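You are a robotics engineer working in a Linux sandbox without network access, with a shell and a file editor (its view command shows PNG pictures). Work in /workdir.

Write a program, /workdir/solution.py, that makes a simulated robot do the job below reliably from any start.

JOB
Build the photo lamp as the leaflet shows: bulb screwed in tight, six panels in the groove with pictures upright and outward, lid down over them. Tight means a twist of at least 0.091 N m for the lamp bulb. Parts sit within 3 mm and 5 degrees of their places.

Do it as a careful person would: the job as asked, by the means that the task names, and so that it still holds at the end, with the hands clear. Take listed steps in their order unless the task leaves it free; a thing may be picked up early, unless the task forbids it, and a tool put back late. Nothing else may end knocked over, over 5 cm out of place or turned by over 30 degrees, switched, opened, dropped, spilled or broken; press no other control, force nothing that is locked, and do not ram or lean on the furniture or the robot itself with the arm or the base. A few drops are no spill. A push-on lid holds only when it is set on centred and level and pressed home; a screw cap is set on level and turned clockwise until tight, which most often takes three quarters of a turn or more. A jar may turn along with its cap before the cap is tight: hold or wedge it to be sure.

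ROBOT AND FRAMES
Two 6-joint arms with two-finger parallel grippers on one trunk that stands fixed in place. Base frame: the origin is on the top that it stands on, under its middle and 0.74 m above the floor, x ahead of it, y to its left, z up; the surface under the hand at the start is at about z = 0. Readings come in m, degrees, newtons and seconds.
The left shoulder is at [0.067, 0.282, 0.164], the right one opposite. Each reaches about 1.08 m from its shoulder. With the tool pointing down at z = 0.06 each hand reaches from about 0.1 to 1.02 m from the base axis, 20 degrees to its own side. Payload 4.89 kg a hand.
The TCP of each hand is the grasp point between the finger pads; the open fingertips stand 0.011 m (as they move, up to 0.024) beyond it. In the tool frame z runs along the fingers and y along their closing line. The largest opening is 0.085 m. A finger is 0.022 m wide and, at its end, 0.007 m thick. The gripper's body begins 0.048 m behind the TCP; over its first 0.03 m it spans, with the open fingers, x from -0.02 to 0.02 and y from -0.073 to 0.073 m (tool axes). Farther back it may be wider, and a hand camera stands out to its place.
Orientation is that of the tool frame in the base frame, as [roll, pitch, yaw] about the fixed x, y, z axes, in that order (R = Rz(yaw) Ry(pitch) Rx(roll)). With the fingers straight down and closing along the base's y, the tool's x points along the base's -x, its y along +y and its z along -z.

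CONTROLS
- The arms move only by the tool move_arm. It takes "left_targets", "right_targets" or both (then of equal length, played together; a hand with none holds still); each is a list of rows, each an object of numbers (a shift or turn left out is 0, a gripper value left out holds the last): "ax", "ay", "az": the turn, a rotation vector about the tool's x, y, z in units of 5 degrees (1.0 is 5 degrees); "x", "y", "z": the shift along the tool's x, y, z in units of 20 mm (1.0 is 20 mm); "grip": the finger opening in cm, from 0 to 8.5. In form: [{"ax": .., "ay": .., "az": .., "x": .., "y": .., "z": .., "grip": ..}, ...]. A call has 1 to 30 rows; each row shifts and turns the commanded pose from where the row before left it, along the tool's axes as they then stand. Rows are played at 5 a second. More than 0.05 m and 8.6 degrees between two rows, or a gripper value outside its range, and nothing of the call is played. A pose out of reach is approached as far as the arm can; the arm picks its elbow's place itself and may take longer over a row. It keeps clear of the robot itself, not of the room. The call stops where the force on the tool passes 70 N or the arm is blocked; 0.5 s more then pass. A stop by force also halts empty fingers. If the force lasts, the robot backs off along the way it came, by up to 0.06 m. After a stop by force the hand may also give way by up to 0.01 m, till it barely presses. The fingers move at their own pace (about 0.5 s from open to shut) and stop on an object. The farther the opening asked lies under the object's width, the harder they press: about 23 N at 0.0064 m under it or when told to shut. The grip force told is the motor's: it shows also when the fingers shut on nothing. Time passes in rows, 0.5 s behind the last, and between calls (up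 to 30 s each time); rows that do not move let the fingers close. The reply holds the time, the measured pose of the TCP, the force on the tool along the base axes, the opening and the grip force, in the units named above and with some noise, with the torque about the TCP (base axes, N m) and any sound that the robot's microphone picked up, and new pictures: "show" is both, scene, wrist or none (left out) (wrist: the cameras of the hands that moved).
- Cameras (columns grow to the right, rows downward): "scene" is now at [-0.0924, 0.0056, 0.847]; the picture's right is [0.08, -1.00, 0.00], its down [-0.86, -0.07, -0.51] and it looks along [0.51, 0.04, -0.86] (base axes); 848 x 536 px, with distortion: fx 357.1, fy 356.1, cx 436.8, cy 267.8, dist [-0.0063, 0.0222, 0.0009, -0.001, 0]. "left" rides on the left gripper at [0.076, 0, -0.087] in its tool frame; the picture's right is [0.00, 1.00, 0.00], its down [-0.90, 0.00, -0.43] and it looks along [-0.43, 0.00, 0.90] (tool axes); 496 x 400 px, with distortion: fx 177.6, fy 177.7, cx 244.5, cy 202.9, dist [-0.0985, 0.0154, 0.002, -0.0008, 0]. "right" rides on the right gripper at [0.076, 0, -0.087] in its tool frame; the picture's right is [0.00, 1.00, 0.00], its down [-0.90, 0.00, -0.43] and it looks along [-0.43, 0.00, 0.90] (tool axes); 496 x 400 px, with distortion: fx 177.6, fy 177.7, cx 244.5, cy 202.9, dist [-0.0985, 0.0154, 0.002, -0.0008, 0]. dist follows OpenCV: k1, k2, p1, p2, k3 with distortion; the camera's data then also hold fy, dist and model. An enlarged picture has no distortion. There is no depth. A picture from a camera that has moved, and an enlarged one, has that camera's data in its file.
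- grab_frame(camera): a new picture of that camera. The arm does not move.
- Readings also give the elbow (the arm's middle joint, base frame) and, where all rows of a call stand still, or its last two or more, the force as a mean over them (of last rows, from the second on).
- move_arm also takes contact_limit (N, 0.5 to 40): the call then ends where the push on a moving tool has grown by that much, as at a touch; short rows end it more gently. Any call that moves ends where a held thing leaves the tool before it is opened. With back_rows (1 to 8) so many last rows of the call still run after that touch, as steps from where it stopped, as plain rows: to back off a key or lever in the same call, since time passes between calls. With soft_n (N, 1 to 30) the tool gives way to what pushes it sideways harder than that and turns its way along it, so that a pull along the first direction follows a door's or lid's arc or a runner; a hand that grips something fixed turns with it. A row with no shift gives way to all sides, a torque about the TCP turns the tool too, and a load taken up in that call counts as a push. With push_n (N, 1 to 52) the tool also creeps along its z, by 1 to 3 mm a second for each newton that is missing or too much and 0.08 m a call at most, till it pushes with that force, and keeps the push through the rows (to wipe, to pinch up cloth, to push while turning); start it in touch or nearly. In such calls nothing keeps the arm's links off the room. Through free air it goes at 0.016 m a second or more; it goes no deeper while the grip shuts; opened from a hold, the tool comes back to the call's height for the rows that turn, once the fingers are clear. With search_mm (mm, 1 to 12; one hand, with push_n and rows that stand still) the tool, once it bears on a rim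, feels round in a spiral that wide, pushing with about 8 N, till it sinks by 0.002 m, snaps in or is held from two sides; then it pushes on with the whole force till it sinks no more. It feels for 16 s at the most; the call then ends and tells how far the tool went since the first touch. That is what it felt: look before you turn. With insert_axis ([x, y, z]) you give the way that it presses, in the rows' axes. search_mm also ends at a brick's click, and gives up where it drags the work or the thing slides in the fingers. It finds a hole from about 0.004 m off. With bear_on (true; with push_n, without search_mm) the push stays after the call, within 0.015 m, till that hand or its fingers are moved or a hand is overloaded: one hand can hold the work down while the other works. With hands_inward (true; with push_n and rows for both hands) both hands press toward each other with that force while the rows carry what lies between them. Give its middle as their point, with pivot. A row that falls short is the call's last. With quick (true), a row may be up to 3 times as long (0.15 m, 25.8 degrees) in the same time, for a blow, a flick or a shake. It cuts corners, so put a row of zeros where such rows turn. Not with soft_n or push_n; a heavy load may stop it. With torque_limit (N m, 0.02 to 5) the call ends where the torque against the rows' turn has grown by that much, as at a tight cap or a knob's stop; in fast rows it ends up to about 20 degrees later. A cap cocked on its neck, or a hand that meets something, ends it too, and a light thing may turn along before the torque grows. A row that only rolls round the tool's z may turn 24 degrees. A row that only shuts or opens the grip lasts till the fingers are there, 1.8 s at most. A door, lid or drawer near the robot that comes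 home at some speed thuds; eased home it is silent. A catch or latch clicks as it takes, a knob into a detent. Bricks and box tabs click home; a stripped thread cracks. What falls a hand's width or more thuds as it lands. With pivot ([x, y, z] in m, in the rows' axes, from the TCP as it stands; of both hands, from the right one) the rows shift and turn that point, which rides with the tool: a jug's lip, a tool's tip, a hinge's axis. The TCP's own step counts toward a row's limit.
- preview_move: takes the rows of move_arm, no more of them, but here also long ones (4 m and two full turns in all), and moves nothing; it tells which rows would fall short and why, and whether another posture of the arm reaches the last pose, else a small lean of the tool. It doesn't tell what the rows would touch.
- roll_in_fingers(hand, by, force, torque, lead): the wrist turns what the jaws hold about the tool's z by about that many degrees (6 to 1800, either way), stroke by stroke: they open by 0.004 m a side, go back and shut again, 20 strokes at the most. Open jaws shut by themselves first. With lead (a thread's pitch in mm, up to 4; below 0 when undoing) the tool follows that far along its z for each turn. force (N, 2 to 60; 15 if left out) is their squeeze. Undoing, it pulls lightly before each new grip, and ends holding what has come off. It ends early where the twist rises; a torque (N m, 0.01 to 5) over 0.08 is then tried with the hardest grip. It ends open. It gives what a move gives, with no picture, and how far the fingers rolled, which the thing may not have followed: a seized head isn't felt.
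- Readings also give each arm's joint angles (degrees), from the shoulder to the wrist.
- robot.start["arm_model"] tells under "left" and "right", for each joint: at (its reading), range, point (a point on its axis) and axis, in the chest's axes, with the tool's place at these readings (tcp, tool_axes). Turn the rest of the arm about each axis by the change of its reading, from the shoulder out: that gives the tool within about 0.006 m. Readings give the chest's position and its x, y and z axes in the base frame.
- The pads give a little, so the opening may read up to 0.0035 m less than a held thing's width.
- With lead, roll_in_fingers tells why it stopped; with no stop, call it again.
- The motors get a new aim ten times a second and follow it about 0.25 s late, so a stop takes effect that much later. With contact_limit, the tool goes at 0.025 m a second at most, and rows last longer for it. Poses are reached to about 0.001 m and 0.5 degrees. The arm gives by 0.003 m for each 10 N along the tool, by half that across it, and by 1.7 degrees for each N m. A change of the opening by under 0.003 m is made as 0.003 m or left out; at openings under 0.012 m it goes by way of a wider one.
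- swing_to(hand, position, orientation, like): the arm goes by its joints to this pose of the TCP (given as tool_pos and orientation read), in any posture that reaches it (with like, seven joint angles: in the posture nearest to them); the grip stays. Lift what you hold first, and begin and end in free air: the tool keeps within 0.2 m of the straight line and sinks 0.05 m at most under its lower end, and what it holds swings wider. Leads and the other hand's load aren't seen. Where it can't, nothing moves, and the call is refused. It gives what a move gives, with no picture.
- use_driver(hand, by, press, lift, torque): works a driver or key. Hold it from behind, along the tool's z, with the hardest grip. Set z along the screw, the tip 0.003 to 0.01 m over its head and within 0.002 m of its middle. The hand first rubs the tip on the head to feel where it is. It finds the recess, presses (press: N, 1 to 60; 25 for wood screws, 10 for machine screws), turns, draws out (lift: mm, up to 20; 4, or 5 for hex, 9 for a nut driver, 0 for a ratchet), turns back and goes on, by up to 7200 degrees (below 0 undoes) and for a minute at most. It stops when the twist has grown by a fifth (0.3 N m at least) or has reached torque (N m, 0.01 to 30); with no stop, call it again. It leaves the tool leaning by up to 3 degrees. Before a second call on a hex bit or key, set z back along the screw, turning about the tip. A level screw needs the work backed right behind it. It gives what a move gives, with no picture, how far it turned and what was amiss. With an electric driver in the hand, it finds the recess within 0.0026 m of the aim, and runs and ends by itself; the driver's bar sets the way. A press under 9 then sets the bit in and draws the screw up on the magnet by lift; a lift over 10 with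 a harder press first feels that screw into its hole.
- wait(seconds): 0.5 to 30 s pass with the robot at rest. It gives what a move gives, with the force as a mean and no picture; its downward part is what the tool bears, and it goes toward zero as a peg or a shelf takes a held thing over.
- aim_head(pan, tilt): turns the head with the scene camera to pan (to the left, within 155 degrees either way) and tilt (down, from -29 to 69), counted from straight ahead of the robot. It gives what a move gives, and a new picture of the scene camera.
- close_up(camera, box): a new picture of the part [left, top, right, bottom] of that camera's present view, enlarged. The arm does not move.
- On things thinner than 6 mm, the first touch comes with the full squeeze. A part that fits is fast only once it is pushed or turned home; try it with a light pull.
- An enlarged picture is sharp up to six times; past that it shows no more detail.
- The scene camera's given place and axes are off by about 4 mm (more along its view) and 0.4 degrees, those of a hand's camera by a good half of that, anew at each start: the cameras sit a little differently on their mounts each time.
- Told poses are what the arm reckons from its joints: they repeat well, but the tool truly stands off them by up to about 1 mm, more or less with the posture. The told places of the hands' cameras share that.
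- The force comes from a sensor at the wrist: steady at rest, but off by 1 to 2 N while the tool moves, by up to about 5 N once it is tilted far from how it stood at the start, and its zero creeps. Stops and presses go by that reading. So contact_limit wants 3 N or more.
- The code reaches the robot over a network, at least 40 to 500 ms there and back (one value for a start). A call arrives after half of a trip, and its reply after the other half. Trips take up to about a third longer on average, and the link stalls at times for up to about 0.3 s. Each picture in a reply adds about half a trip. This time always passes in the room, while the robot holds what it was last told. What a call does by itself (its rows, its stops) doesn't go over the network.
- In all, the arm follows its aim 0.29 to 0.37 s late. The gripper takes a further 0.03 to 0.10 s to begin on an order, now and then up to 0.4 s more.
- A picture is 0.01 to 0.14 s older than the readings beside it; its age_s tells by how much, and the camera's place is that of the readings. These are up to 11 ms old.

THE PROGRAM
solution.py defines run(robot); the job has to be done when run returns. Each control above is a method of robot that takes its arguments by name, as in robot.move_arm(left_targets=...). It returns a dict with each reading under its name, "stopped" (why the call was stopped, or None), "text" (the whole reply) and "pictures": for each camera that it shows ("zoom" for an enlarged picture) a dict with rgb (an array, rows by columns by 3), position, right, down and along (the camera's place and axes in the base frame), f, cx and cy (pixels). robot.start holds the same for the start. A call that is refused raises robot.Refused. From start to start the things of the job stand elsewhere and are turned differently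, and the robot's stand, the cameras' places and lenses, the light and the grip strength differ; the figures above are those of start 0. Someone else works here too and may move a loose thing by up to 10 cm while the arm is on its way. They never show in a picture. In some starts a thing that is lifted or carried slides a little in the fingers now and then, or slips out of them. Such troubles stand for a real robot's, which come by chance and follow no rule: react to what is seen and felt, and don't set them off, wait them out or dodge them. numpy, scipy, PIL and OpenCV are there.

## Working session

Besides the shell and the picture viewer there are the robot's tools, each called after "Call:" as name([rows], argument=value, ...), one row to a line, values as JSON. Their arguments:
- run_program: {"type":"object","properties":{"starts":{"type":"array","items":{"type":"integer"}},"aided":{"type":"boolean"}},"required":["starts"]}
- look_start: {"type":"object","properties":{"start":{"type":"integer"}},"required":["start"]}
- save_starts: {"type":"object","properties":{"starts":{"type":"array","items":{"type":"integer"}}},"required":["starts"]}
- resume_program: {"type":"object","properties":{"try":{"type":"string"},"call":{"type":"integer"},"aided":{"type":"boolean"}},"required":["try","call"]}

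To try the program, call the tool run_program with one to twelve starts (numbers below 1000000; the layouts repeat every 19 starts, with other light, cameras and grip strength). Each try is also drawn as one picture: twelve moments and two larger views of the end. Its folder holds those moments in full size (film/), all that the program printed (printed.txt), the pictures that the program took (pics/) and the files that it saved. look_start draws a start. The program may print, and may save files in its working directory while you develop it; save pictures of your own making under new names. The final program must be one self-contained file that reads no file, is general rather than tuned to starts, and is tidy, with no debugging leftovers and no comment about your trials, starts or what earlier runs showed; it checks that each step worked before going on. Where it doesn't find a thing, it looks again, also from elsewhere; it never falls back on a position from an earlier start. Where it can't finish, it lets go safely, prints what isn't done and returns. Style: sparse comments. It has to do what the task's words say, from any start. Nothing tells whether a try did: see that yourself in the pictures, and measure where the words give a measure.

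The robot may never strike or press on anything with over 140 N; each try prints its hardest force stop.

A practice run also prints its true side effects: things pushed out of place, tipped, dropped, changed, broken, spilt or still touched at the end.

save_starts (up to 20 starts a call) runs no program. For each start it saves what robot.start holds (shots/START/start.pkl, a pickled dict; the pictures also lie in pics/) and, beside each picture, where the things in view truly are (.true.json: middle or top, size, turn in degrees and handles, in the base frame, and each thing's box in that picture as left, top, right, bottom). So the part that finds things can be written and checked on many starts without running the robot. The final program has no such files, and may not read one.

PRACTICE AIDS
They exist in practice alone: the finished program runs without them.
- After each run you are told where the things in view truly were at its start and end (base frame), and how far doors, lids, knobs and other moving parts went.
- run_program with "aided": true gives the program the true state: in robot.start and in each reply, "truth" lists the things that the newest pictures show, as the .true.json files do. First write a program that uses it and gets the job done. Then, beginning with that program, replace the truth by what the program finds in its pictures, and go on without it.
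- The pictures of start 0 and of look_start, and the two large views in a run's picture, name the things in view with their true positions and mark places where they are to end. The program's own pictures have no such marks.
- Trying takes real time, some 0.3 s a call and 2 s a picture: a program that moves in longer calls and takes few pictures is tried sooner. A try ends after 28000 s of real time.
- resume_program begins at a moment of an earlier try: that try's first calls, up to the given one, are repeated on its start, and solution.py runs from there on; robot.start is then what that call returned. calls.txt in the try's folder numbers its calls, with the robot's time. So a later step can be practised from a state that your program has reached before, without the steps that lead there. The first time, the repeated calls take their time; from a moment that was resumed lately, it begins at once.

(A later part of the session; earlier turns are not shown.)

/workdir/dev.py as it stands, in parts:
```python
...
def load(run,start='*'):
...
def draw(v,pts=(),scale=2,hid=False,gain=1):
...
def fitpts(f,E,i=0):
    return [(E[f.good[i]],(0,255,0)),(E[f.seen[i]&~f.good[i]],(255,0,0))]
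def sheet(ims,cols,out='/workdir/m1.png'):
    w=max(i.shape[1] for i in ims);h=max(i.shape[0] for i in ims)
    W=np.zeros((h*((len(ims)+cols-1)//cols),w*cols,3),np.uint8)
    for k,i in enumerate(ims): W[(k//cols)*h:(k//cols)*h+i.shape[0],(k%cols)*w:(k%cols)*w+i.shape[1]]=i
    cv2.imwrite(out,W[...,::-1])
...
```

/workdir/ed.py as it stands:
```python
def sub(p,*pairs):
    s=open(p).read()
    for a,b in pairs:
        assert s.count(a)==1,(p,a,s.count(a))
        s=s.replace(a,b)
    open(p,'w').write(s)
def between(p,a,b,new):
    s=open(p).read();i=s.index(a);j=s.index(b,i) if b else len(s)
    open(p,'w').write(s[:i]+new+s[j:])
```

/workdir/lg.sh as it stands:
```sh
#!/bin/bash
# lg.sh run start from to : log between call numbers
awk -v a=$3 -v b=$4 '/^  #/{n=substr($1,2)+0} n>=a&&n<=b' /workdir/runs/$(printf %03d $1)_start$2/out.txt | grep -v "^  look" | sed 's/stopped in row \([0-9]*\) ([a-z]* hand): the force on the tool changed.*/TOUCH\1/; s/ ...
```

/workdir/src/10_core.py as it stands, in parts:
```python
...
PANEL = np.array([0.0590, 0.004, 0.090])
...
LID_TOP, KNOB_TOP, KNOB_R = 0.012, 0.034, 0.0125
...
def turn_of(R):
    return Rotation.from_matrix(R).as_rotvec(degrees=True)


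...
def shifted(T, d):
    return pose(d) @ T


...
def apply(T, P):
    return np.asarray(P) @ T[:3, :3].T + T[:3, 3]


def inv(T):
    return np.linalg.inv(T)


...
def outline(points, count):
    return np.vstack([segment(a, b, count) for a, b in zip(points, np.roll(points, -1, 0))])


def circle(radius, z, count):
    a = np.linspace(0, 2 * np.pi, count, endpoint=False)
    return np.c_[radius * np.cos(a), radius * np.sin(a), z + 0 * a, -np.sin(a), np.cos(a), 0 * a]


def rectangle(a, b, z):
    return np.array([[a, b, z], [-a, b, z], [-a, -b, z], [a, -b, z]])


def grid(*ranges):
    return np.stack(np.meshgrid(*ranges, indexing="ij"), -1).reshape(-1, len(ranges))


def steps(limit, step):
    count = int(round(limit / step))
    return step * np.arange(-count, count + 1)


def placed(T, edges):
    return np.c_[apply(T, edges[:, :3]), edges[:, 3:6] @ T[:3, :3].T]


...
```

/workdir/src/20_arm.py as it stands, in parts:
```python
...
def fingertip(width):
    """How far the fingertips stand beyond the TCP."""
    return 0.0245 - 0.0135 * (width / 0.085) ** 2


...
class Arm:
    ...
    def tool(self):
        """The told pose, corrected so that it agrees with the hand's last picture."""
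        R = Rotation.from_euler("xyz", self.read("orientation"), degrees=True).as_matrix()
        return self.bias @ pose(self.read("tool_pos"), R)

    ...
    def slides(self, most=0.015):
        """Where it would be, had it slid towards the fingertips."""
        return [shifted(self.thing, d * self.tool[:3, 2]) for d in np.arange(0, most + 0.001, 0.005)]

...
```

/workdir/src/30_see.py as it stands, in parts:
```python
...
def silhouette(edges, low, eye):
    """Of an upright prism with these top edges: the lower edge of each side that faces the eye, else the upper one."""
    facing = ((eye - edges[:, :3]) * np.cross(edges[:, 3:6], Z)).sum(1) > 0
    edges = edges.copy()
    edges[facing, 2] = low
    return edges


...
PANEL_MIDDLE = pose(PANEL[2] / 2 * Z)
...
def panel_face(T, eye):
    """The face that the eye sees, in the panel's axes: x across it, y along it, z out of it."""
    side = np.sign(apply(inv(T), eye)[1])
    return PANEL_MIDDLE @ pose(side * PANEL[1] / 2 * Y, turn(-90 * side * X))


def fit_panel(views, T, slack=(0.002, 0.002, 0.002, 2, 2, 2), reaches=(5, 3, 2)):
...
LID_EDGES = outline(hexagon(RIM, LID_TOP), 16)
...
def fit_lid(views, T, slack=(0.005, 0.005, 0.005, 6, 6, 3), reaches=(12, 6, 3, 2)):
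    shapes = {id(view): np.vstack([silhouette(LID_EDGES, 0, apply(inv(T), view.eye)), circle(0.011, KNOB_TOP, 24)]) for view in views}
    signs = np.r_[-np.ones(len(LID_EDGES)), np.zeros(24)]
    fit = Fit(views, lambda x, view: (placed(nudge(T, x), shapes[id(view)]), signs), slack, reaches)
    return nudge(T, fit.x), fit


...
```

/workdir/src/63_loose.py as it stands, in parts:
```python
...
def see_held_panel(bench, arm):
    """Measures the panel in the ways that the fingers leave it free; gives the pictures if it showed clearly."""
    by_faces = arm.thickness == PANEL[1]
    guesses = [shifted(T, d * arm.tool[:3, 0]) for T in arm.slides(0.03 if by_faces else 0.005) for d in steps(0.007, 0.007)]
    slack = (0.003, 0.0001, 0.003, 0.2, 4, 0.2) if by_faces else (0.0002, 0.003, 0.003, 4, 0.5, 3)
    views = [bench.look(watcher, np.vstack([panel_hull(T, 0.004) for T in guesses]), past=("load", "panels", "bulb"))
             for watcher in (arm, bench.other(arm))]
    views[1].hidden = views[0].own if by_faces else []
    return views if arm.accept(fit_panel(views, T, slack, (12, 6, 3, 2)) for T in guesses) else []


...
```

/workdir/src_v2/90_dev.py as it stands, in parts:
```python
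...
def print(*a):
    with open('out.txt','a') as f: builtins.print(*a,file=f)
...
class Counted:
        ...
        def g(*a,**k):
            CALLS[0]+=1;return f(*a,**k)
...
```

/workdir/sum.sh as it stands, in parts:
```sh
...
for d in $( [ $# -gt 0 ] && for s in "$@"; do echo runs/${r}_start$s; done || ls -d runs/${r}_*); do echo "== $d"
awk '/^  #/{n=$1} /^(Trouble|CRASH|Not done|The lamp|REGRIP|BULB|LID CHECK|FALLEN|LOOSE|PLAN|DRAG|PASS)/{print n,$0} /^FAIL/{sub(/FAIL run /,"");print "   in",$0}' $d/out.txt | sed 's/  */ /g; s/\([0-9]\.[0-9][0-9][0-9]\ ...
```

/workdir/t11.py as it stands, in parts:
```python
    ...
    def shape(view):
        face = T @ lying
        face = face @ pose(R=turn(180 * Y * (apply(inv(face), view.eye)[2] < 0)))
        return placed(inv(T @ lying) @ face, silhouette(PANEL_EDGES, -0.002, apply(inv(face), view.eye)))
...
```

```bash
cd /workdir && ./lg.sh 31 59 340 414 170; cat dev.py
```

```text
 #342 go l [0.2133,-0.0414,0.1888] err [-0.5 -0. -0.2] [-0.1 -0.4 0.3] F [1.2,-1.3,-0.5] T 0.02 w 0.0851 0.1 
LOOSE 0.9560 [0.173 -0.0423 0.0136] [-0.0971 -0.2828 0.9542] [-0.3515 -0.8873 -0.2987] 0.7812 150
reading 0.74 -2.0 0.76
reading 0.75 -1.2 0.99
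reading 0.75 -1.6 0.83
PLAN right 0.059 [0. 0.01 0.072] [0.0971 0.2828 -0.9542] True
 #345 go l [0.497,0.2914,0.4419] err [-3. 0.9 3.1] [0.2 -0.1 0.3] F [0.3,-1.1,-0.5] T -0.02 w 0.0851 0.0 
 #346 go r [0.1753,-0.038,0.1196] err [-0.6 0.1 0.] [-0. 0.1 -0.1] F [-0.4,0.5,-0.7] T 0.0 w 0.0724 0.1 
 #347 go r [0.1758,-0.0373,0.0905] err [-0.6 1. 0.9] [0. 0.2 -0.2] F [-0.1,1.0,-0.8] T 0.0 w 0.0724 0.2 
 #348 go r [0.1802,-0.0259,0.0466] err [-0.6 0.5 0.9] [0.1 0.4 -0.3] F [-0.6,1.1,-0.7] T -0.01 w 0.0724 0.1 
 #349 go r [0.1816,-0.0206,0.03] err [-0.9 0.5 0.5] [-0. 0.2 0.] F [-0.5,0.7,-0.8] T -0.01 w 0.0724 0.1 
loose grasp [0.2125 0.2056 2.3694] [-0.5,0.7,-0.8]
 #350 grip r [0.1816,-0.0207,0.0303] err [-0.9 0.4 0.8] [0.1 0.2 -0.] F [-0.4,0.5,0.9] T 0.0 w 0.0592 24.8 
 #351 grip r [0.1816,-0.0207,0.0303] err [-0.9 0.4 0.8] [0.1 0.2 -0.] F [-0.5,0.6,0.9] T -0.01 w 0.0592 24.6 
 #352 go r [0.1819,-0.0208,0.1652] err [-0.7 0.3 0.7] [0.1 0.2 0.] F [-1.1,0.7,-1.3] T -0.04 w 0.0592 24.9 
 #353 go r [0.3003,-0.05,0.1796] err [0.1 -0.1 -0.1] [0.4 0.2 0.1] F [1.0,1.8,-3.0] T 0.17 w 0.0592 24.9 
 #354 go l [0.3007,0.0639,0.2369] err [0.7 -0.4 -0.3] [0.3 -0.2 0.1] F [2.4,-1.0,-0.9] T -0.21 w 0.0851 0.1 
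held panel [-0.1635 -10.3051 -3.6791] [-1.5324 0.3485 -0.5411] 0.5847 69
reading -0.09 -3.8 0.93
reading -0.01 -3.6 0.94
 #359 go l [0.5,0.2902,0.4389] err [-0.7 0. -0.2] [-0.2 -0.1 0.1] F [1.4,-1.3,-0.4] T 0.02 w 0.0851 0.0 
 #360 go r [0.3004,-0.0501,0.2196] err [-0.2 -0.6 0.2] [0.1 0.1 -0.1] F [0.4,1.6,-1.9] T 0.05 w 0.0592 24.7 
 #361 go l [0.3013,-0.0057,0.2419] err [0.7 -0.7 -0.7] [-0.1 -0.2 0.1] F [1.8,-0.7,-0.7] T -0.13 w 0.0851 0.0 
PASS left [0. 0. 0.064] [0. 0. -1.]
held panel [-0.8438 1.6284 5.532] [1.6714 0.3203 5.9365] 0.4482 52
 #366 go l [0.3005,-0.0234,0.2241] err [0.5 -0.6 -0.3] [-0.2 -0.4 0.1] F [2.4,-0.9,0.2] T -0.15 w 0.0167 0.6 
 #367 go l [0.3011,-0.0289,0.2178] err [0. 0. 0.] [0. 0. 0.] F [2.1,-1.9,-1.0] T -0.17 w 0.0167 0.1 TOUCH4
Trouble with panel 5 of 6: something is in the way of the fingers at the panel
FAIL run fit_a_panel pass_panel take_from
 #372 grip l [0.3013,-0.0288,0.2181] err [0.2 0.1 0.3] [0.5 0.1 0.] F [2.1,-0.3,-0.3] T -0.13 w 0.0297 0.0 
 #373 go l [0.301,0.013,0.2615] err [-0.1 -0.2 0.9] [0.4 0.1 0.] F [2.3,-0.8,-1.6] T -0.19 w 0.0297 0.1 
CHECKPOINT 373 panel 5 of 6
 #374 go l [0.5001,0.2893,0.4414] err [0.2 -1.1 2.2] [0.3 0.1 0.] F [1.0,-0.3,-0.8] T -0.03 w 0.0297 0.0 
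 #375 go r [0.3005,-0.0505,0.179] err [-0.3 -0.9 -0.5] [0.3 -0. -0.2] F [1.9,1.8,-2.3] T 0.32 w 0.0592 24.7 
 #376 go l [0.3014,0.0743,0.2367] err [0.7 0. -0.1] [-0. 0.1 0.1] F [2.2,-1.2,-0.4] T -0.19 w 0.0847 0.2 
held panel [-0.0874 -2.1425 6.5957] [1.7999 0.3677 0.5107] 0.6752 79
reading 0.02 3.4 0.9
reading -0.03 -4.0 0.95
 #381 go l [0.5011,0.2897,0.4393] err [0.5 -0.2 -0.1] [-0.1 0.2 0.1] F [1.4,-0.3,-0.4] T 0.0 w 0.0847 0.0 
 #382 go r [0.3003,-0.0499,0.1787] err [-0.4 -0.4 -0.9] [0.3 0.2 0.] F [0.3,1.5,-1.6] T 0.08 w 0.0592 24.3 
 #383 go l [0.3007,0.0033,0.2035] err [0.7 -0.3 -0.4] [-0.1 -0.1 -0.] F [1.9,-0.5,-0.4] T -0.14 w 0.0847 0.0 
PASS left [0. 0. 0.064] [0. 0. -1.]
held panel [0.1369 1.1309 1.6088] [1.7752 -0.3478 -0.3265] 0.4915 58
 #388 go l [0.3004,-0.0155,0.1866] err [0.7 -1. 1.] [-0.4 -0.2 -0.1] F [1.7,-3.4,4.2] T -0.16 w 0.0185 2.5 
 #389 go l [0.3004,-0.0182,0.1842] err [0. 0. 0.] [0. 0. 0.] F [3.0,-4.2,-0.7] T -0.26 w 0.0176 1.2 TOUCH3
Trouble with panel 5 of 6: something is in the way of the fingers at the panel
FAIL run fit_a_panel pass_panel take_from
 #394 grip l [0.3001,-0.0183,0.1839] err [-0.3 -0.1 -0.3] [-0. -0. 0.1] F [2.5,-0.1,-1.3] T -0.17 w 0.0317 0.1 
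 #395 go l [0.3004,0.0259,0.2259] err [-0.2 1.6 -0.7] [-0. -0. 0.1] F [2.3,-1.0,-1.2] T -0.18 w 0.0317 0.1 
 #396 go r [0.3004,-0.0495,0.2374] err [0.3 -0.2 0.6] [0. 0. -0.] F [0.4,1.3,-2.2] T 0.09 w 0.0592 24.9 
CHECKPOINT 396 panel 5 of 6
 #397 go l [0.5005,0.2912,0.439] err [-0.2 1.3 -0.] [0.2 0.2 0.1] F [1.9,-1.6,-0.7] T -0.01 w 0.0317 0.0 
 #398 go r [0.2998,-0.0497,0.1797] err [-0.4 -0.4 0.3] [0. -0.1 0.] F [1.8,1.6,-2.6] T 0.32 w 0.0592 24.6 
 #399 go l [0.3009,0.077,0.2303] err [0. 2.2 -0.3] [0.4 0.1 0.1] F [3.1,-1.1,-0.3] T -0.28 w 0.0851 0.1 
held panel [0.8665 2.0445 -1.0352] [0.5676 -0.5892 -0.7495] 0.5641 66
reading 0.12 4.0 0.89
reading -0.03 0.2 0.95
 #404 go l [0.5003,0.29,0.4398] err [-0.6 0.2 0.7] [-0.1 -0. 0.1] F [1.4,-0.9,-0.4] T 0.02 w 0.0851 0.1 
 #405 go r [0.3001,-0.0501,0.1799] err [-0.4 -0.6 0.5] [0.2 0.2 -0.3] F [0.4,1.6,-1.6] T 0.1 w 0.0592 24.7 
 #406 go l [0.2997,0.002,0.2035] err [-0.4 0.1 -0.4] [0. 0.1 -0.] F [1.3,-1.0,-1.0] T -0.08 w 0.0851 0.0 
PASS left [0. 0. 0.064] [0. 0. -1.]
held panel [-0.6795 -1.9015 2.7499] [0.7301 0.2564 0.7051] 0.4830 57
 #411 go l [0.2991,-0.0165,0.188] err [-0.3 -0.3 1.1] [-0.1 -0. 0.2] F [2.7,-1.9,2.9] T -0.15 w 0.0176 1.4 
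 #412 go l [0.2991,-0.0189,0.1858] err [0. 0. 0.] [0. 0. 0.] F [1.4,-2.9,-0.2] T -0.05 w 0.0172 1.1 TOUCH3
Trouble with panel 5 of 6: something is in the way of the fingers at the panel
FAIL run fit_a_panel pass_panel take_from
import pickle,glob,sys
for f in sorted(glob.glob('/workdir/src/[1-8]*.py')): exec(compile(open(f).read(),f,'exec'))
np.set_printoptions(precision=4,suppress=True,linewidth=200,legacy='1.25')
def load(run,start='*'):
    d=glob.glob(f'/workdir/runs/{int(run):03d}_start{start}')[0]
    out=[]
    with open(d+'/views.pkl','rb') as f:
        while True:
            try: s=pickle.load(f)
            except EOFError: break
            v=View.__new__(View);v.own=[];v.__dict__.update(s);v.rgb=v.rgb.astype(np.float32);out.append(v)
    return out
def draw(v,pts=(),scale=2,hid=False,gain=1):
    im=cv2.resize(np.clip(v.rgb*gain,0,255).astype(np.uint8),None,fx=scale,fy=scale,interpolation=cv2.INTER_CUBIC)
    if hid:
        m=cv2.resize(v.cover(v.own+v.hidden),None,fx=scale,fy=scale,interpolation=cv2.INTER_NEAREST)>0
        im[m]=im[m]*0.7+np.array([0,0,70])
    for P,col in pts:
        if len(P):
          for u in (v.pixels(np.asarray(P)[:,:3])+.5)*scale-.5: cv2.circle(im,(int(np.clip(u[0],-9e3,9e3)*16),int(np.clip(u[1],-9e3,9e3)*16)),20,col,-1,cv2.LINE_AA,4)
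    return im
def fitpts(f,E,i=0):
    return [(E[f.good[i]],(0,255,0)),(E[f.seen[i]&~f.good[i]],(255,0,0))]
def sheet(ims,cols,out='/workdir/m1.png'):
    w=max(i.shape[1] for i in ims);h=max(i.shape[0] for i in ims)
    W=np.zeros((h*((len(ims)+cols-1)//cols),w*cols,3),np.uint8)
    for k,i in enumerate(ims): W[(k//cols)*h:(k//cols)*h+i.shape[0],(k%cols)*w:(k%cols)*w+i.shape[1]]=i
    cv2.imwrite(out,W[...,::-1])
def plot(x,y,marks=(),top=.08,w=1200,h=120):
    im=np.full((h,w,3),255,np.uint8);u=(x-x[0])/(x[-1]-x[0])*(w-1);v=h-1-np.clip(y/top,0,1)*(h-2)
    cv2.polylines(im,[np.c_[u,v].astype(np.int32)],False,(0,0,0))
    for m in marks: cv2.circle(im,(int(u[m]),int(v[m])),4,(255,0,0),-1)
    return im
```

```bash
cd /workdir && awk '/^  #/{n=substr($1,2)+0} n>=340&&n<=414&&/look/{print n,$0}' runs/031_start59/out.txt | tr '\n' ';'; python - <<'E'
from dev import *
V=load(31,59)
print(len(V))
idx=[i for i,v in enumerate(V) if v.held is not None and v.hand=='right' and abs(v.width-.059)<.003]
print(idx)
ims=[]
for i in idx[:4]:
    T=V[i].tool@V[i].held
    E=np.vstack([placed(T@panel_face(T,V[i].eye),outline(rectangle(PANEL[0]/2,PANEL[2]/2,0),10))])
    for v in (V[i],V[i+1]):
        im=draw(v,[(E,(255,0,0))],1,hid=False);ims.append(cv2.resize(im,(400,int(400*im.shape[0]/im.shape[1]))))
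sheet(ims,4)
E
```

```text
342   look 59 left;354   look 60 right;354   look 61 left;361   look 62 right;361   look 63 left;367   look 64 left;367   look 65 right;376   look 66 right;376   look 67 left;383   look 68 right;383   look 69 left;389   look 70 left;389   look 71 right;399   look 72 right;399   look 73 left;406   look 74 right;406   look 75 left;412   look 76 left;412   look 77 right;102
[60, 62, 65, 66, 68, 71, 72, 74, 77, 78, 80, 83, 84, 86, 89, 90, 92, 95, 96, 98, 101]
```

View /workdir/m1.png

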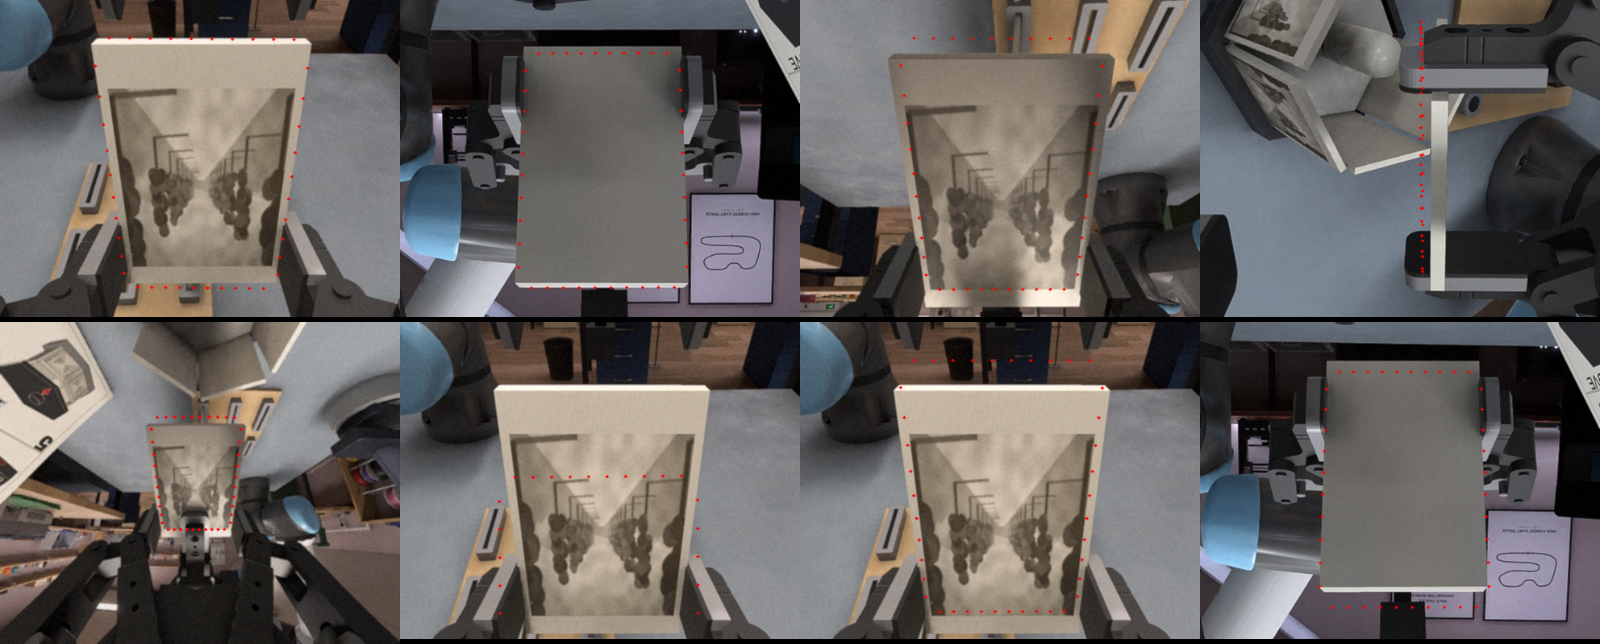

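```bash
cd /workdir && cat > t19.py <<'E'
from dev import *
V=load(31,59)
def trial(i,both=False):
    views=[V[i],V[i+1]]
    views[1].hidden=[]
    tool=V[i].tool;T0=tool@V[60].held
    print('held',inv(tool)@T0@PANEL_MIDDLE[:,3], 'tip',fingertip(.059))
    slack=(0.0002, 0.003, 0.003, 4, 0.5, 3)
    out=[]
    for s in (-.005,0,.005):
      for d in (-.007,0,.007):
        T=shifted(T0,s*tool[:3,2]+d*tool[:3,0])
        T,f=fit_panel(views,T,slack,(12,6,3,2))
        print(s,d,(inv(T0)@T)[:3,3]*1000,turn_of((inv(T0)@T)[:3,:3]).round(1),round(f.share,2),[(g.sum(),s_.sum()) for g,s_ in zip(f.good,f.seen)])
        out.append((f.share,T,f))
    return views,max(out,key=lambda r:r[0])
for i in (60,62): trial(i)
print(V[60].rgb.shape,V[61].rgb.shape,V[60].focal,V[61].focal)
E
python t19.py
```

```text
held [ 0.0268 -0.      0.0079  1.    ] tip 0.01799570934256056
-0.005 -0.007 [-0.3847 -1.6955  1.5178] [-1.9  0.4 -0.2] 0.68 [(23, 50), (54, 64)]
-0.005 0 [-0.2613  0.8295 -0.0592] [1.8 0.4 0.8] 0.72 [(41, 50), (41, 64)]
-0.005 0.007 [ 0.5154 -0.906  -5.0586] [-2.3 -0.6 -1.6] 0.47 [(33, 52), (21, 64)]
0 -0.007 [  0.0728 -10.0527   8.597 ] [-6.8  0.3 -0.4] 0.32 [(7, 51), (30, 64)]
0 0 [ 0.0463 -9.5874 -0.1037] [-4.9  0.4 -0.5] 0.55 [(34, 52), (30, 64)]
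0 0.007 [ 0.4747 -4.7709 -5.4522] [ 0.8 -0.6 -1.8] 0.36 [(24, 54), (19, 64)]
0.005 -0.007 [ -0.1124 -10.3058   4.0257] [-2.6  0.6 -0.7] 0.4 [(25, 51), (21, 64)]
0.005 0 [ 0.0631 -9.5597 -0.1057] [-4.9  0.4 -0.5] 0.55 [(34, 52), (30, 64)]
0.005 0.007 [ -0.6391 -11.2676  -5.1631] [-3.3  0.9 -0. ] 0.36 [(29, 54), (13, 64)]
held [ 0.0268 -0.      0.0079  1.    ] tip 0.01799570934256056
-0.005 -0.007 [-0.6191  5.6668  4.5868] [ 1.8  0.6 -1.4] 0.35 [(4, 32), (30, 64)]
-0.005 0 [-0.5495  5.8803  0.0067] [ 1.7  0.5 -1.6] 0.48 [(18, 34), (29, 64)]
-0.005 0.007 [-0.1917  5.8919 -5.9318] [ 1.5 -0.2 -1.4] 0.44 [(23, 52), (28, 64)]
0 -0.007 [-0.6976 -1.7032  4.3028] [ 0.   0.8 -0.3] 0.5 [(9, 34), (40, 64)]
0 0 [-0.6455 -1.6928  0.084 ] [-0.   0.6 -0.3] 0.58 [(25, 50), (41, 64)]
0 0.007 [-0.7912 -1.5503 -6.9832] [-0.   0.9 -0.7] 0.39 [(13, 54), (33, 64)]
0.005 -0.007 [-1.0517 -5.4199  1.6854] [-0.7  0.3 -1.6] 0.55 [(34, 51), (29, 64)]
0.005 0 [-1.343  -5.3441  1.6936] [-0.6  0.5 -1.6] 0.54 [(36, 52), (27, 64)]
0.005 0.007 [-0.853  -5.3069 -6.5959] [-0.4 -0.2 -1.7] 0.54 [(30, 54), (34, 64)]
(394, 496, 3) (394, 496, 3) [375.3 375.3] [696.9 696.9]
```

```bash
cd /workdir && cat > t19.py <<'E'
from dev import *
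import time
V=load(31,59)
def trial(i,reach):
    views=[V[i],V[i+1]]
    views[1].hidden=[]
    tool=V[i].tool;T0=tool@V[60].held
    slack=(0.0002, 0.003, 0.003, 4, 0.5, 3)
    out=[];t=time.time()
    for s in steps(.009,.003):
      for d in steps(.006,.003):
        T=shifted(T0,s*tool[:3,2]+d*tool[:3,0])
        T,f=fit_panel(views,T,slack,reach)
        out.append((f.share,T,f))
    out.sort(key=lambda r:-r[0])
    print(i,reach,round(time.time()-t,1))
    for s,T,f in out[:4]: print('  ',((inv(T0)@T@PANEL_MIDDLE)[:3,3]*1000-[0,0,45]).round(1),turn_of((inv(T0)@T)[:3,:3]).round(1),round(f.share,2),[(g.sum(),s_.sum()) for g,s_ in zip(f.good,f.seen)])
    return views,out[0]
ims=[]
for i in (60,62,66,68):
    for reach in ((12,6,3,2),(6,3,2)): views,(s,T,f)=trial(i,reach)
    for k,v in enumerate(views):
        face=panel_face(T,v.eye)
        E=placed(T@face,silhouette(outline(rectangle(PANEL[0]/2,PANEL[2]/2,0),16),-PANEL[1],apply(inv(T@face),v.eye)))
        ims.append(draw(v,fitpts(f,E,k),1))
sheet(ims,4)
E
python t19.py
```

```text
60 (12, 6, 3, 2) 1.4
   [-0.1 -1.4 -0.2] [ 0.9  0.4 -0.4] 0.83 [(40, 50), (55, 64)]
   [-0.1 -1.4 -0.2] [ 1.   0.4 -0.4] 0.82 [(40, 50), (54, 64)]
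   [ 0.1 -0.4 -0.1] [1.4 0.3 0.7] 0.73 [(37, 50), (46, 64)]
   [ 0.1 -0.6 -0.1] [1.8 0.4 0.8] 0.72 [(41, 50), (41, 64)]
60 (6, 3, 2) 1.1
   [ 0.1 -0.6 -0.1] [1.8 0.4 0.8] 0.73 [(42, 50), (41, 64)]
   [ 0.1 -0.6 -0.1] [1.8 0.4 0.8] 0.72 [(41, 50), (41, 64)]
   [-0.2 -1.4 -0.1] [ 1.1  0.3 -0.5] 0.7 [(41, 50), (39, 64)]
   [-0.1 -2.1  1.5] [ 2.5  0.4 -0.6] 0.69 [(40, 50), (39, 64)]
62 (12, 6, 3, 2) 1.6
   [-0.1 -1.7  1.6] [-0.   0.5 -0.3] 0.62 [(33, 50), (38, 64)]
   [-0.1 -1.7  1.6] [-0.   0.5 -0.3] 0.62 [(33, 50), (38, 64)]
   [-0.1 -1.7  0.1] [-0.   0.6 -0.3] 0.58 [(25, 50), (41, 64)]
   [-0.1 -1.7  0.1] [-0.   0.6 -0.3] 0.58 [(25, 50), (41, 64)]
62 (6, 3, 2) 1.1
   [-0.1 -1.7  1.6] [-0.   0.5 -0.3] 0.62 [(31, 50), (40, 64)]
   [-0.1 -1.7  1.6] [-0.   0.5 -0.4] 0.61 [(32, 50), (38, 64)]
   [-0.1 -1.6  1.6] [-0.   0.5 -0.5] 0.6 [(29, 51), (40, 64)]
   [-0.1 -1.7  0.1] [-0.   0.6 -0.3] 0.58 [(25, 50), (41, 64)]
66 (12, 6, 3, 2) 1.4
   [ 0.1 -1.8  3.9] [-4.2  0.3 -0.2] 0.74 [(24, 36), (50, 64)]
   [ 0.1 -1.8  3.9] [-4.2  0.3 -0.2] 0.74 [(24, 36), (50, 64)]
   [ 0.1 -1.8  3.9] [-4.2  0.3 -0.2] 0.74 [(24, 36), (50, 64)]
   [ 0.1 -1.8  3.9] [-4.2  0.3 -0.2] 0.74 [(24, 36), (50, 64)]
66 (6, 3, 2) 1.2
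   [ 0.2 -2.2  2.4] [-1.1  0.3 -0. ] 0.81 [(34, 34), (45, 64)]
   [ 0.2 -2.2  2.4] [-1.1  0.3  0. ] 0.81 [(34, 34), (45, 64)]
   [ 0.1 -1.8  3.9] [-4.2  0.3 -0.2] 0.74 [(24, 36), (50, 64)]
   [ 0.1 -1.8  3.9] [-4.2  0.3 -0.2] 0.74 [(24, 36), (50, 64)]
68 (12, 6, 3, 2) 1.6
   [ 0.3 -2.3  1.6] [-1.2  0.5 -0.1] 0.73 [(38, 50), (45, 64)]
   [ 0.3 -2.3  1.7] [-1.2  0.4 -0.1] 0.72 [(37, 50), (45, 64)]
   [ 0.3 -2.3  1.7] [-1.2  0.4 -0.1] 0.72 [(37, 50), (45, 64)]
   [ 0.3 -2.4  4. ] [-1.1  0.4  0.1] 0.69 [(36, 52), (44, 64)]
68 (6, 3, 2) 1.2
   [ 0.3 -2.3  1.7] [-1.2  0.4 -0.1] 0.72 [(37, 50), (45, 64)]
   [ 0.3 -2.3  1.7] [-1.2  0.4 -0.1] 0.71 [(37, 50), (44, 64)]
   [ 0.3 -2.4  2.5] [-1.1  0.5 -0.1] 0.69 [(33, 51), (46, 64)]
   [ 0.3 -2.5 -7.2] [-1.   0.5 -0.2] 0.65 [(37, 38), (29, 64)]
```

```bash
cd /workdir && python - <<'E'
from ed import *
sub('src/63_loose.py',("guesses = [shifted(T, d * arm.tool[:3, 0]) for T in arm.slides(0.03 if by_faces else 0.005) for d in steps(0.007, 0.007)]",
"shifts = grid(steps(0.006, 0.003), [0.0], np.arange(-0.009, 0.031 if by_faces else 0.01, 0.003))\n    guesses = [arm.tool @ shifted(arm.held, shift) for shift in shifts]"))
E
./lg.sh 31 44 495 505 150; echo; ./lg.sh 31 44 608 618 150 ; echo;  ./lg.sh 31 44 664 672 150; echo; ./lg.sh 31 44 734 775 150 | grep -v " go "; echo; ./lg.sh 31 57 426 460 150 | grep -v " go "
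```

```text
 #497 go r [0.3464,-0.0353,0.1594] err [0.6 0.3 -0.2] [-0.3 -0.1 -0.2] F [-0.1,-0.1,-0.8] T 0.01 w 0.0253 0.1 
base [-1.1134 -3.0173] -26.9743 1.0 60
LEANS right [0. -2.3 0. 0. 3.4 0.] [0.6 0.7 0.9 0.7 0.4 0.4] [0.2826 -0.002]
 #500 go r [0.2493,-0.3085,0.1671] err [0.5 0.3 -0.1] [0.3 -0.2 -0.] F [0.5,0.2,-0.6] T 0.01 w 0.0499 0.0 
lid [-0.0017 0.0003 0.0004 3.5837 -5.2437 0.3418] 0.8771 [0.2443 -0.3076 0.0094] [-0.0943 -0.0578 0.9939]
 #503 go r [0.2435,-0.3106,0.1101] err [0. 0.3 2.7] [-0.2 0.4 -0.2] F [0.4,-0.3,-0.3] T 0.02 w 0.0499 0.0 
lid [0. -0.0001 -0.0001 0.2608 0.0417 0.0871] 0.6972 [0.2443 -0.3078 0.0094] [-0.0938 -0.0624 0.9936]
Trouble with the lid: the lid has moved
FAIL run fit_the_lid pick_lid

 #610 go r [0.2201,0.033,0.1592] err [0.6 -0.3 -0.3] [0.3 0. 0.2] F [0.5,-0.5,-0.6] T 0.02 w 0.0253 0.1 
base [1.7587 2.7755] -27.2103 1.0 60
LEANS right [0.3 0.5 0.3 -0.2 2.3 -0.2] [0.7 0.6 0.6 0.4 0.5 0.6] [0.2838 0.0008]
 #613 go r [0.2494,-0.3108,0.1658] err [0.8 -0.3 -1.] [0.3 -0.2 0.1] F [0.4,0.3,-0.9] T 0.02 w 0.0499 0.0 
lid [-0.0015 0.0023 0.0005 3.6671 -5.3781 0.4125] 0.8859 [0.2446 -0.3077 0.0095] [-0.0967 -0.0592 0.9936]
 #616 go r [0.2451,-0.311,0.11] err [1.8 -0.1 2.6] [-0.2 0.5 0.1] F [0.1,-0.3,-0.2] T 0.01 w 0.0499 0.0 ["right hand out of reach,approached as far as
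lid [0. -0.0001 -0.0003 -0.1374 0.0024 0.1802] 0.6376 [0.2447 -0.3078 0.0092] [-0.0965 -0.0568 0.9937]
Trouble with the lid: the lid has moved
FAIL run fit_the_lid pick_lid

 #665 go r [0.3452,-0.0354,0.1601] err [-1.1 0. 0.6] [0.3 0. -0.1] F [-0.1,0.5,-1.2] T 0.01 w 0.0253 0.1 
base [-1.4658 -2.9952] -27.0507 1.0 60
LEANS right [0. -0.1 0. 0.3 2.2 0.2] [0.6 0.7 0.8 0.7 0.4 0.4] [0.2826 -0.0017]
 #668 go r [0.2477,-0.3086,0.1655] err [-1.3 0.3 -1.1] [0.6 -0.4 0.] F [0.5,-0.5,-0.5] T 0.02 w 0.0499 0.0 
lid [-0.0015 0.0004 0.0004 3.6355 -5.3244 0.365] 0.8333 [0.2445 -0.3075 0.0094] [-0.0957 -0.0587 0.9937]
 #671 go r [0.2428,-0.3101,0.1123] err [0. 0. 0.] [0. 0. 0.] F [0.5,0.3,-0.6] T 0.03 w 0.0499 0.1 ["right hand out of reach,approached as far as the a
Trouble with the lid: the right arm fell short of its aim
FAIL run fit_the_lid pick_lid go travel play follow follow

Trouble with the lid: the lid slipped out of the fingers
FAIL run fit_the_lid seat_lid <genexpr> feel follow follow check_hold
 #739 grip r [0.2856,-0.0001,0.1712] err [-0. 0. -0.1] [0. -0. 0.] F [0.0,0.0,0.1] T 0.03 w 0.0128 0.0 
CHECKPOINT 740 the lid
lid vote 0.102 0.5216 [0.2792 -0.0103 0.]
lid vote 0.009 0.3586 [0.078 -0.41 0.]
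lid [-0.0051 0.0078 0.0009 4.7097 3.9324 -1.9262] 0.5267 [0.2778 -0.0011 0.1029] [0.0275 -0.1033 0.9943]
Trouble with the lid: the lid has moved
FAIL run fit_the_lid pick_lid
CHECKPOINT 750 the lid
lid vote 0.102 0.5313 [0.2792 -0.0103 0.]
lid vote 0.009 0.3544 [0.078 -0.41 0.]
lid [-0.0051 0.0074 0.0016 5.2634 4.4814 -1.7247] 0.5221 [0.2775 -0.0015 0.1036] [0.0323 -0.1159 0.9927]
Trouble with the lid: the lid has moved
FAIL run fit_the_lid pick_lid
CHECKPOINT 760 the lid
lid vote 0.102 0.5218 [0.2792 -0.0103 0.]
lid vote 0.009 0.3465 [0.078 -0.41 0.]
lid [-0.0046 0.0081 0.0004 4.5179 3.6271 -1.9192] 0.5178 [0.2783 -0.001 0.1024] [0.0241 -0.098 0.9949]
Trouble with the lid: the lid has moved
FAIL run fit_the_lid pick_lid
CHECKPOINT 770 the lid
lid vote 0.102 0.5117 [0.2792 -0.0103 0.]
lid vote 0.009 0.3568 [0.078 -0.41 0.]
lid [-0.003 0.0092 -0.0032 2.285 1.5835 -2.3605] 0.5855 [0.2802 -0.0007 0.0988] [0.008 -0.0478 0.9988]

Trouble with the lid: the lid slipped out of the fingers
FAIL run fit_the_lid seat_lid <genexpr> feel follow follow check_hold
 #431 grip l [0.4988,0.291,0.4393] err [-0.3 1.4 -0.6] [-0.2 -0.3 0.] F [0.1,0.2,0.5] T 0.0 w 0.0287 0.2 
 #432 grip r [0.2228,0.0078,0.1552] err [0. 0. 0.] [0. -0. 0.] F [0.8,-1.4,0.5] T -0.05 w 0.0129 0.1 
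CHECKPOINT 433 the lid
lid vote 0.102 0.5721 [0.223 -0.0042 0.]
lid vote 0.009 0.3753 [0.07 -0.404 0.]
lid [-0.0014 -0.0025 -0.0008 6.8249 6.549 6.5966] 0.3417 [0.2208 -0.006 0.1012] [0.0723 -0.1475 0.9864]
Trouble with the lid: the lid has moved
FAIL run fit_the_lid pick_lid
 #444 grip l [0.4988,0.291,0.4393] err [-0.3 1.4 -0.6] [-0.2 -0.3 0.] F [0.3,-0.1,0.0] T 0.0 w 0.0419 0.1 
CHECKPOINT 444 the lid
lid vote 0.102 0.5681 [0.223 -0.0042 0.]
lid vote 0.009 0.3725 [0.07 -0.404 0.]
lid [-0.0053 0.0019 0.0082 3.792 13.0734 7.822] 0.3658 [0.2188 -0.0005 0.1102] [0.1967 -0.1289 0.972]
Trouble with the lid: the lid has moved
FAIL run fit_the_lid pick_lid
CHECKPOINT 454 the lid
lid vote 0.102 0.5849 [0.223 -0.0022 0.]
lid vote 0.009 0.3746 [0.07 -0.404 0.]
lid [-0.0057 0.0065 -0.0057 -0.0976 -0.2469 1.3576] 0.8738 [0.22 0.0059 0.0963] [-0.0034 0.0031 1.]
```

```bash
cd /workdir && for s in 52 53 44 55 57 58 59 60; do echo $s; grep calibrated runs/031_start$s/out.txt | sed 's/  */ /g' | cut -c1-150; grep -B1 LEANS runs/031_start$s/out.txt | grep ^base | tail -2 | cut -c1-60; done; awk '/^  #/{n=substr($1,2)+0} ((n>=490&&n<=505)||(n>=740&&n<=750))&&/look/{print n,$0}' runs/031_start44/out.txt | tr '\n' ';';  awk '/^  #/{n=substr($1,2)+0} n>=430&&n<=462&&/look/{print n,$0}' runs/031_start57/out.txt | tr '\n' ';'
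```

```text
52
calibrated right [-0.0009 -0.0003 0.0004 -0.1383 -0.1915 -0.286 ] [ 0.2557 -0.1242 0. ] -12.301067858952239 0.3064142507375929
calibrated left [ 0.0001 0.0004 0. -0.0012 0.19 0.0901] [ 0.255 -0.1246 0. ] -12.562657526047364 0.23111671534028055
base [0.3204 0.1647] -11.36881035230404 0.6391752577319587 6
base [-0.7842 -0.9264] -11.503765306290772 1.0 81
53
calibrated right [-0.0001 0.0022 0.0029 -0.1416 -0.3316 0.4188] [ 0.2731 -0.0975 0. ] -21.11637914615942 0.18703418918263204
calibrated left [ 0.0001 0.0006 0.0059 -0.0585 0.1752 0.2509] [ 0.2735 -0.0977 0. ] -20.676070012145473 0.19796748716376764
base [-0.0897  0.1094] -21.7526472161498 1.0 107
base [-1.0863  1.5838] -21.847149120155944 0.986301369863013
44
calibrated right [-0.0021 0.0028 0.0037 -0.1443 0.2229 -0.9379] [ 0.2896 -0.0023 0. ] -27.04378940616304 0.20425890842779998
calibrated left [ 0.0008 0.0021 -0.003 0.2018 -0.1599 -0.0506] [ 0.2896 -0.0029 0. ] -28.154686973014336 0.2577756297013691
base [-0.1846 -0.8541] -28.04913375648943 0.723404255319149 
base [0.022  0.0821] -27.98891584513579 0.9911504424778761 1
55
calibrated right [ 0.0011 0.0002 0.0059 -0.1854 -0.1662 0.1588] [ 0.2855 -0.0407 0. ] -12.488544770737066 0.1942405307617372
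calibrated left [ 0.0018 0.0023 -0.0037 -0.299 0.1854 0.1693] [ 0.2852 -0.041 0. ] -12.499621727164214 0.20885531318021378
base [0.0201 0.1329] -12.260892545124252 0.7037037037037037 
base [ 0.1481 -0.4517] -11.932960971172625 1.0 101
57
calibrated right [ 0.0006 -0.0001 -0.0026 0.1161 -0.0966 0.5115] [0.2278 0.0088 0. ] -19.97526312826149 0.33682450504501227
calibrated left [ 0.0016 -0.0017 -0.0047 0.0739 0.0357 -0.0588] [0.2271 0.0077 0. ] -19.276905852482923 0.3573211607091425
base [-0.4945 -1.3167] -19.27121714297741 0.5882352941176471
base [-0.6834  0.1693] -19.106425434587766 0.922222222222222
58
calibrated right [ 0.0018 -0.0036 -0.0002 -0.1282 -0.3351 -0.0808] [ 0.2707 -0.1863 0. ] 26.32346844206351 0.19793269500074984
calibrated left [-0.0019 -0.0014 0.0011 0.1819 -0.1589 0.0097] [ 0.2706 -0.1859 0. ] 26.49747658462461 0.3050814228843847
base [0.1972 0.1027] 26.129538462570668 0.7982456140350878 9
base [ 0.1644 -0.2941] 26.124295776686594 1.0 104
59
calibrated right [ 0.0012 0.0001 0.0047 0.3096 -0.0043 -0.2601] [ 0.2897 -0.1363 0. ] 22.953553702063758 0.2371611877994324
calibrated left [ 0.001 0. 0.0011 -0.2153 0.0312 -0.0884] [ 0.2897 -0.1357 0. ] 22.850672095948102 0.23500858257097465
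60
calibrated right [-0.002 0.0007 0.0014 0.3399 0.0703 -0.0624] [ 0.2999 -0.0772 0. ] -19.411590235421144 0.25849713665896273
calibrated left [-0.0023 -0.0007 0.0035 -0.1571 0.0943 0.3097] [ 0.3007 -0.077 0. ] -19.77445451324893 0.4228272810270897
base [0.7325 0.5191] -17.378347127937314 1.0 89
base [-0.5306 -0.9294] -17.442434245490325 1.0 76
494   look 70 right;497   look 71 right;500   look 72 right;503   look 73 right;503   look 74 left;503   look 75 right;741   look 109 right;744   look 110 right;744   look 111 left;744   look 112 right;434   look 70 right;437   look 71 right;437   look 72 left;437   look 73 right;445   look 74 right;448   look 75 right;448   look 76 left;448   look 77 right;455   look 78 right;458   look 79 right;461   look 80 right;
```

```bash
cd /workdir && cat > t20.py <<'E'
from dev import *
V=load(31,44);W=load(31,57)
ims=[]
for vs in ([V[72],V[73]],[V[110]],[W[71]],[W[75]]):
    T0=vs[-1].state['lid']
    res=[fit_lid(vs,shifted(T0,s),reaches=(20,10,4,2)) for s in grid(steps(.008,.008),steps(.008,.008),[0.])]
    print([round(f.share,2) for T,f in res])
    T,f=max(res,key=lambda r:r[1].share)
    print(T[:3,3],T[:3,2],[(g.sum(),s.sum()) for g,s in zip(f.good,f.seen)])
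    for k,v in enumerate(vs):
        E=placed(T,np.vstack([silhouette(LID_EDGES,0,apply(inv(T),v.eye)),circle(0.011,KNOB_TOP,24)]))
        ims.append(draw(v,fitpts(f,E,k),1,hid=True,gain=1.5))
sheet(ims,3)
E
python t20.py
```

```text
[0.7, 0.69, 0.7, 0.69, 0.7, 0.69, 0.68, 0.69, 0.7]
[ 0.2443 -0.3077  0.0093] [-0.0954 -0.058   0.9938] [(99, 114), (54, 104)]
[0.33, 0.53, 0.48, 0.35, 0.53, 0.79, 0.31, 0.37, 0.77]
[0.2818 0.0002 0.0958] [-0.0015 -0.0008  1.    ] [(88, 111)]
[0.35, 0.46, 0.95, 0.36, 0.34, 0.93, 0.4, 0.31, 0.95]
[0.2204 0.006  0.0961] [-0.0047  0.0004  1.    ] [(105, 111)]
[0.3, 0.46, 0.93, 0.36, 0.37, 0.88, 0.38, 0.32, 0.89]
[0.2203 0.006  0.0964] [-0.0034  0.0003  1.    ] [(103, 111)]
```

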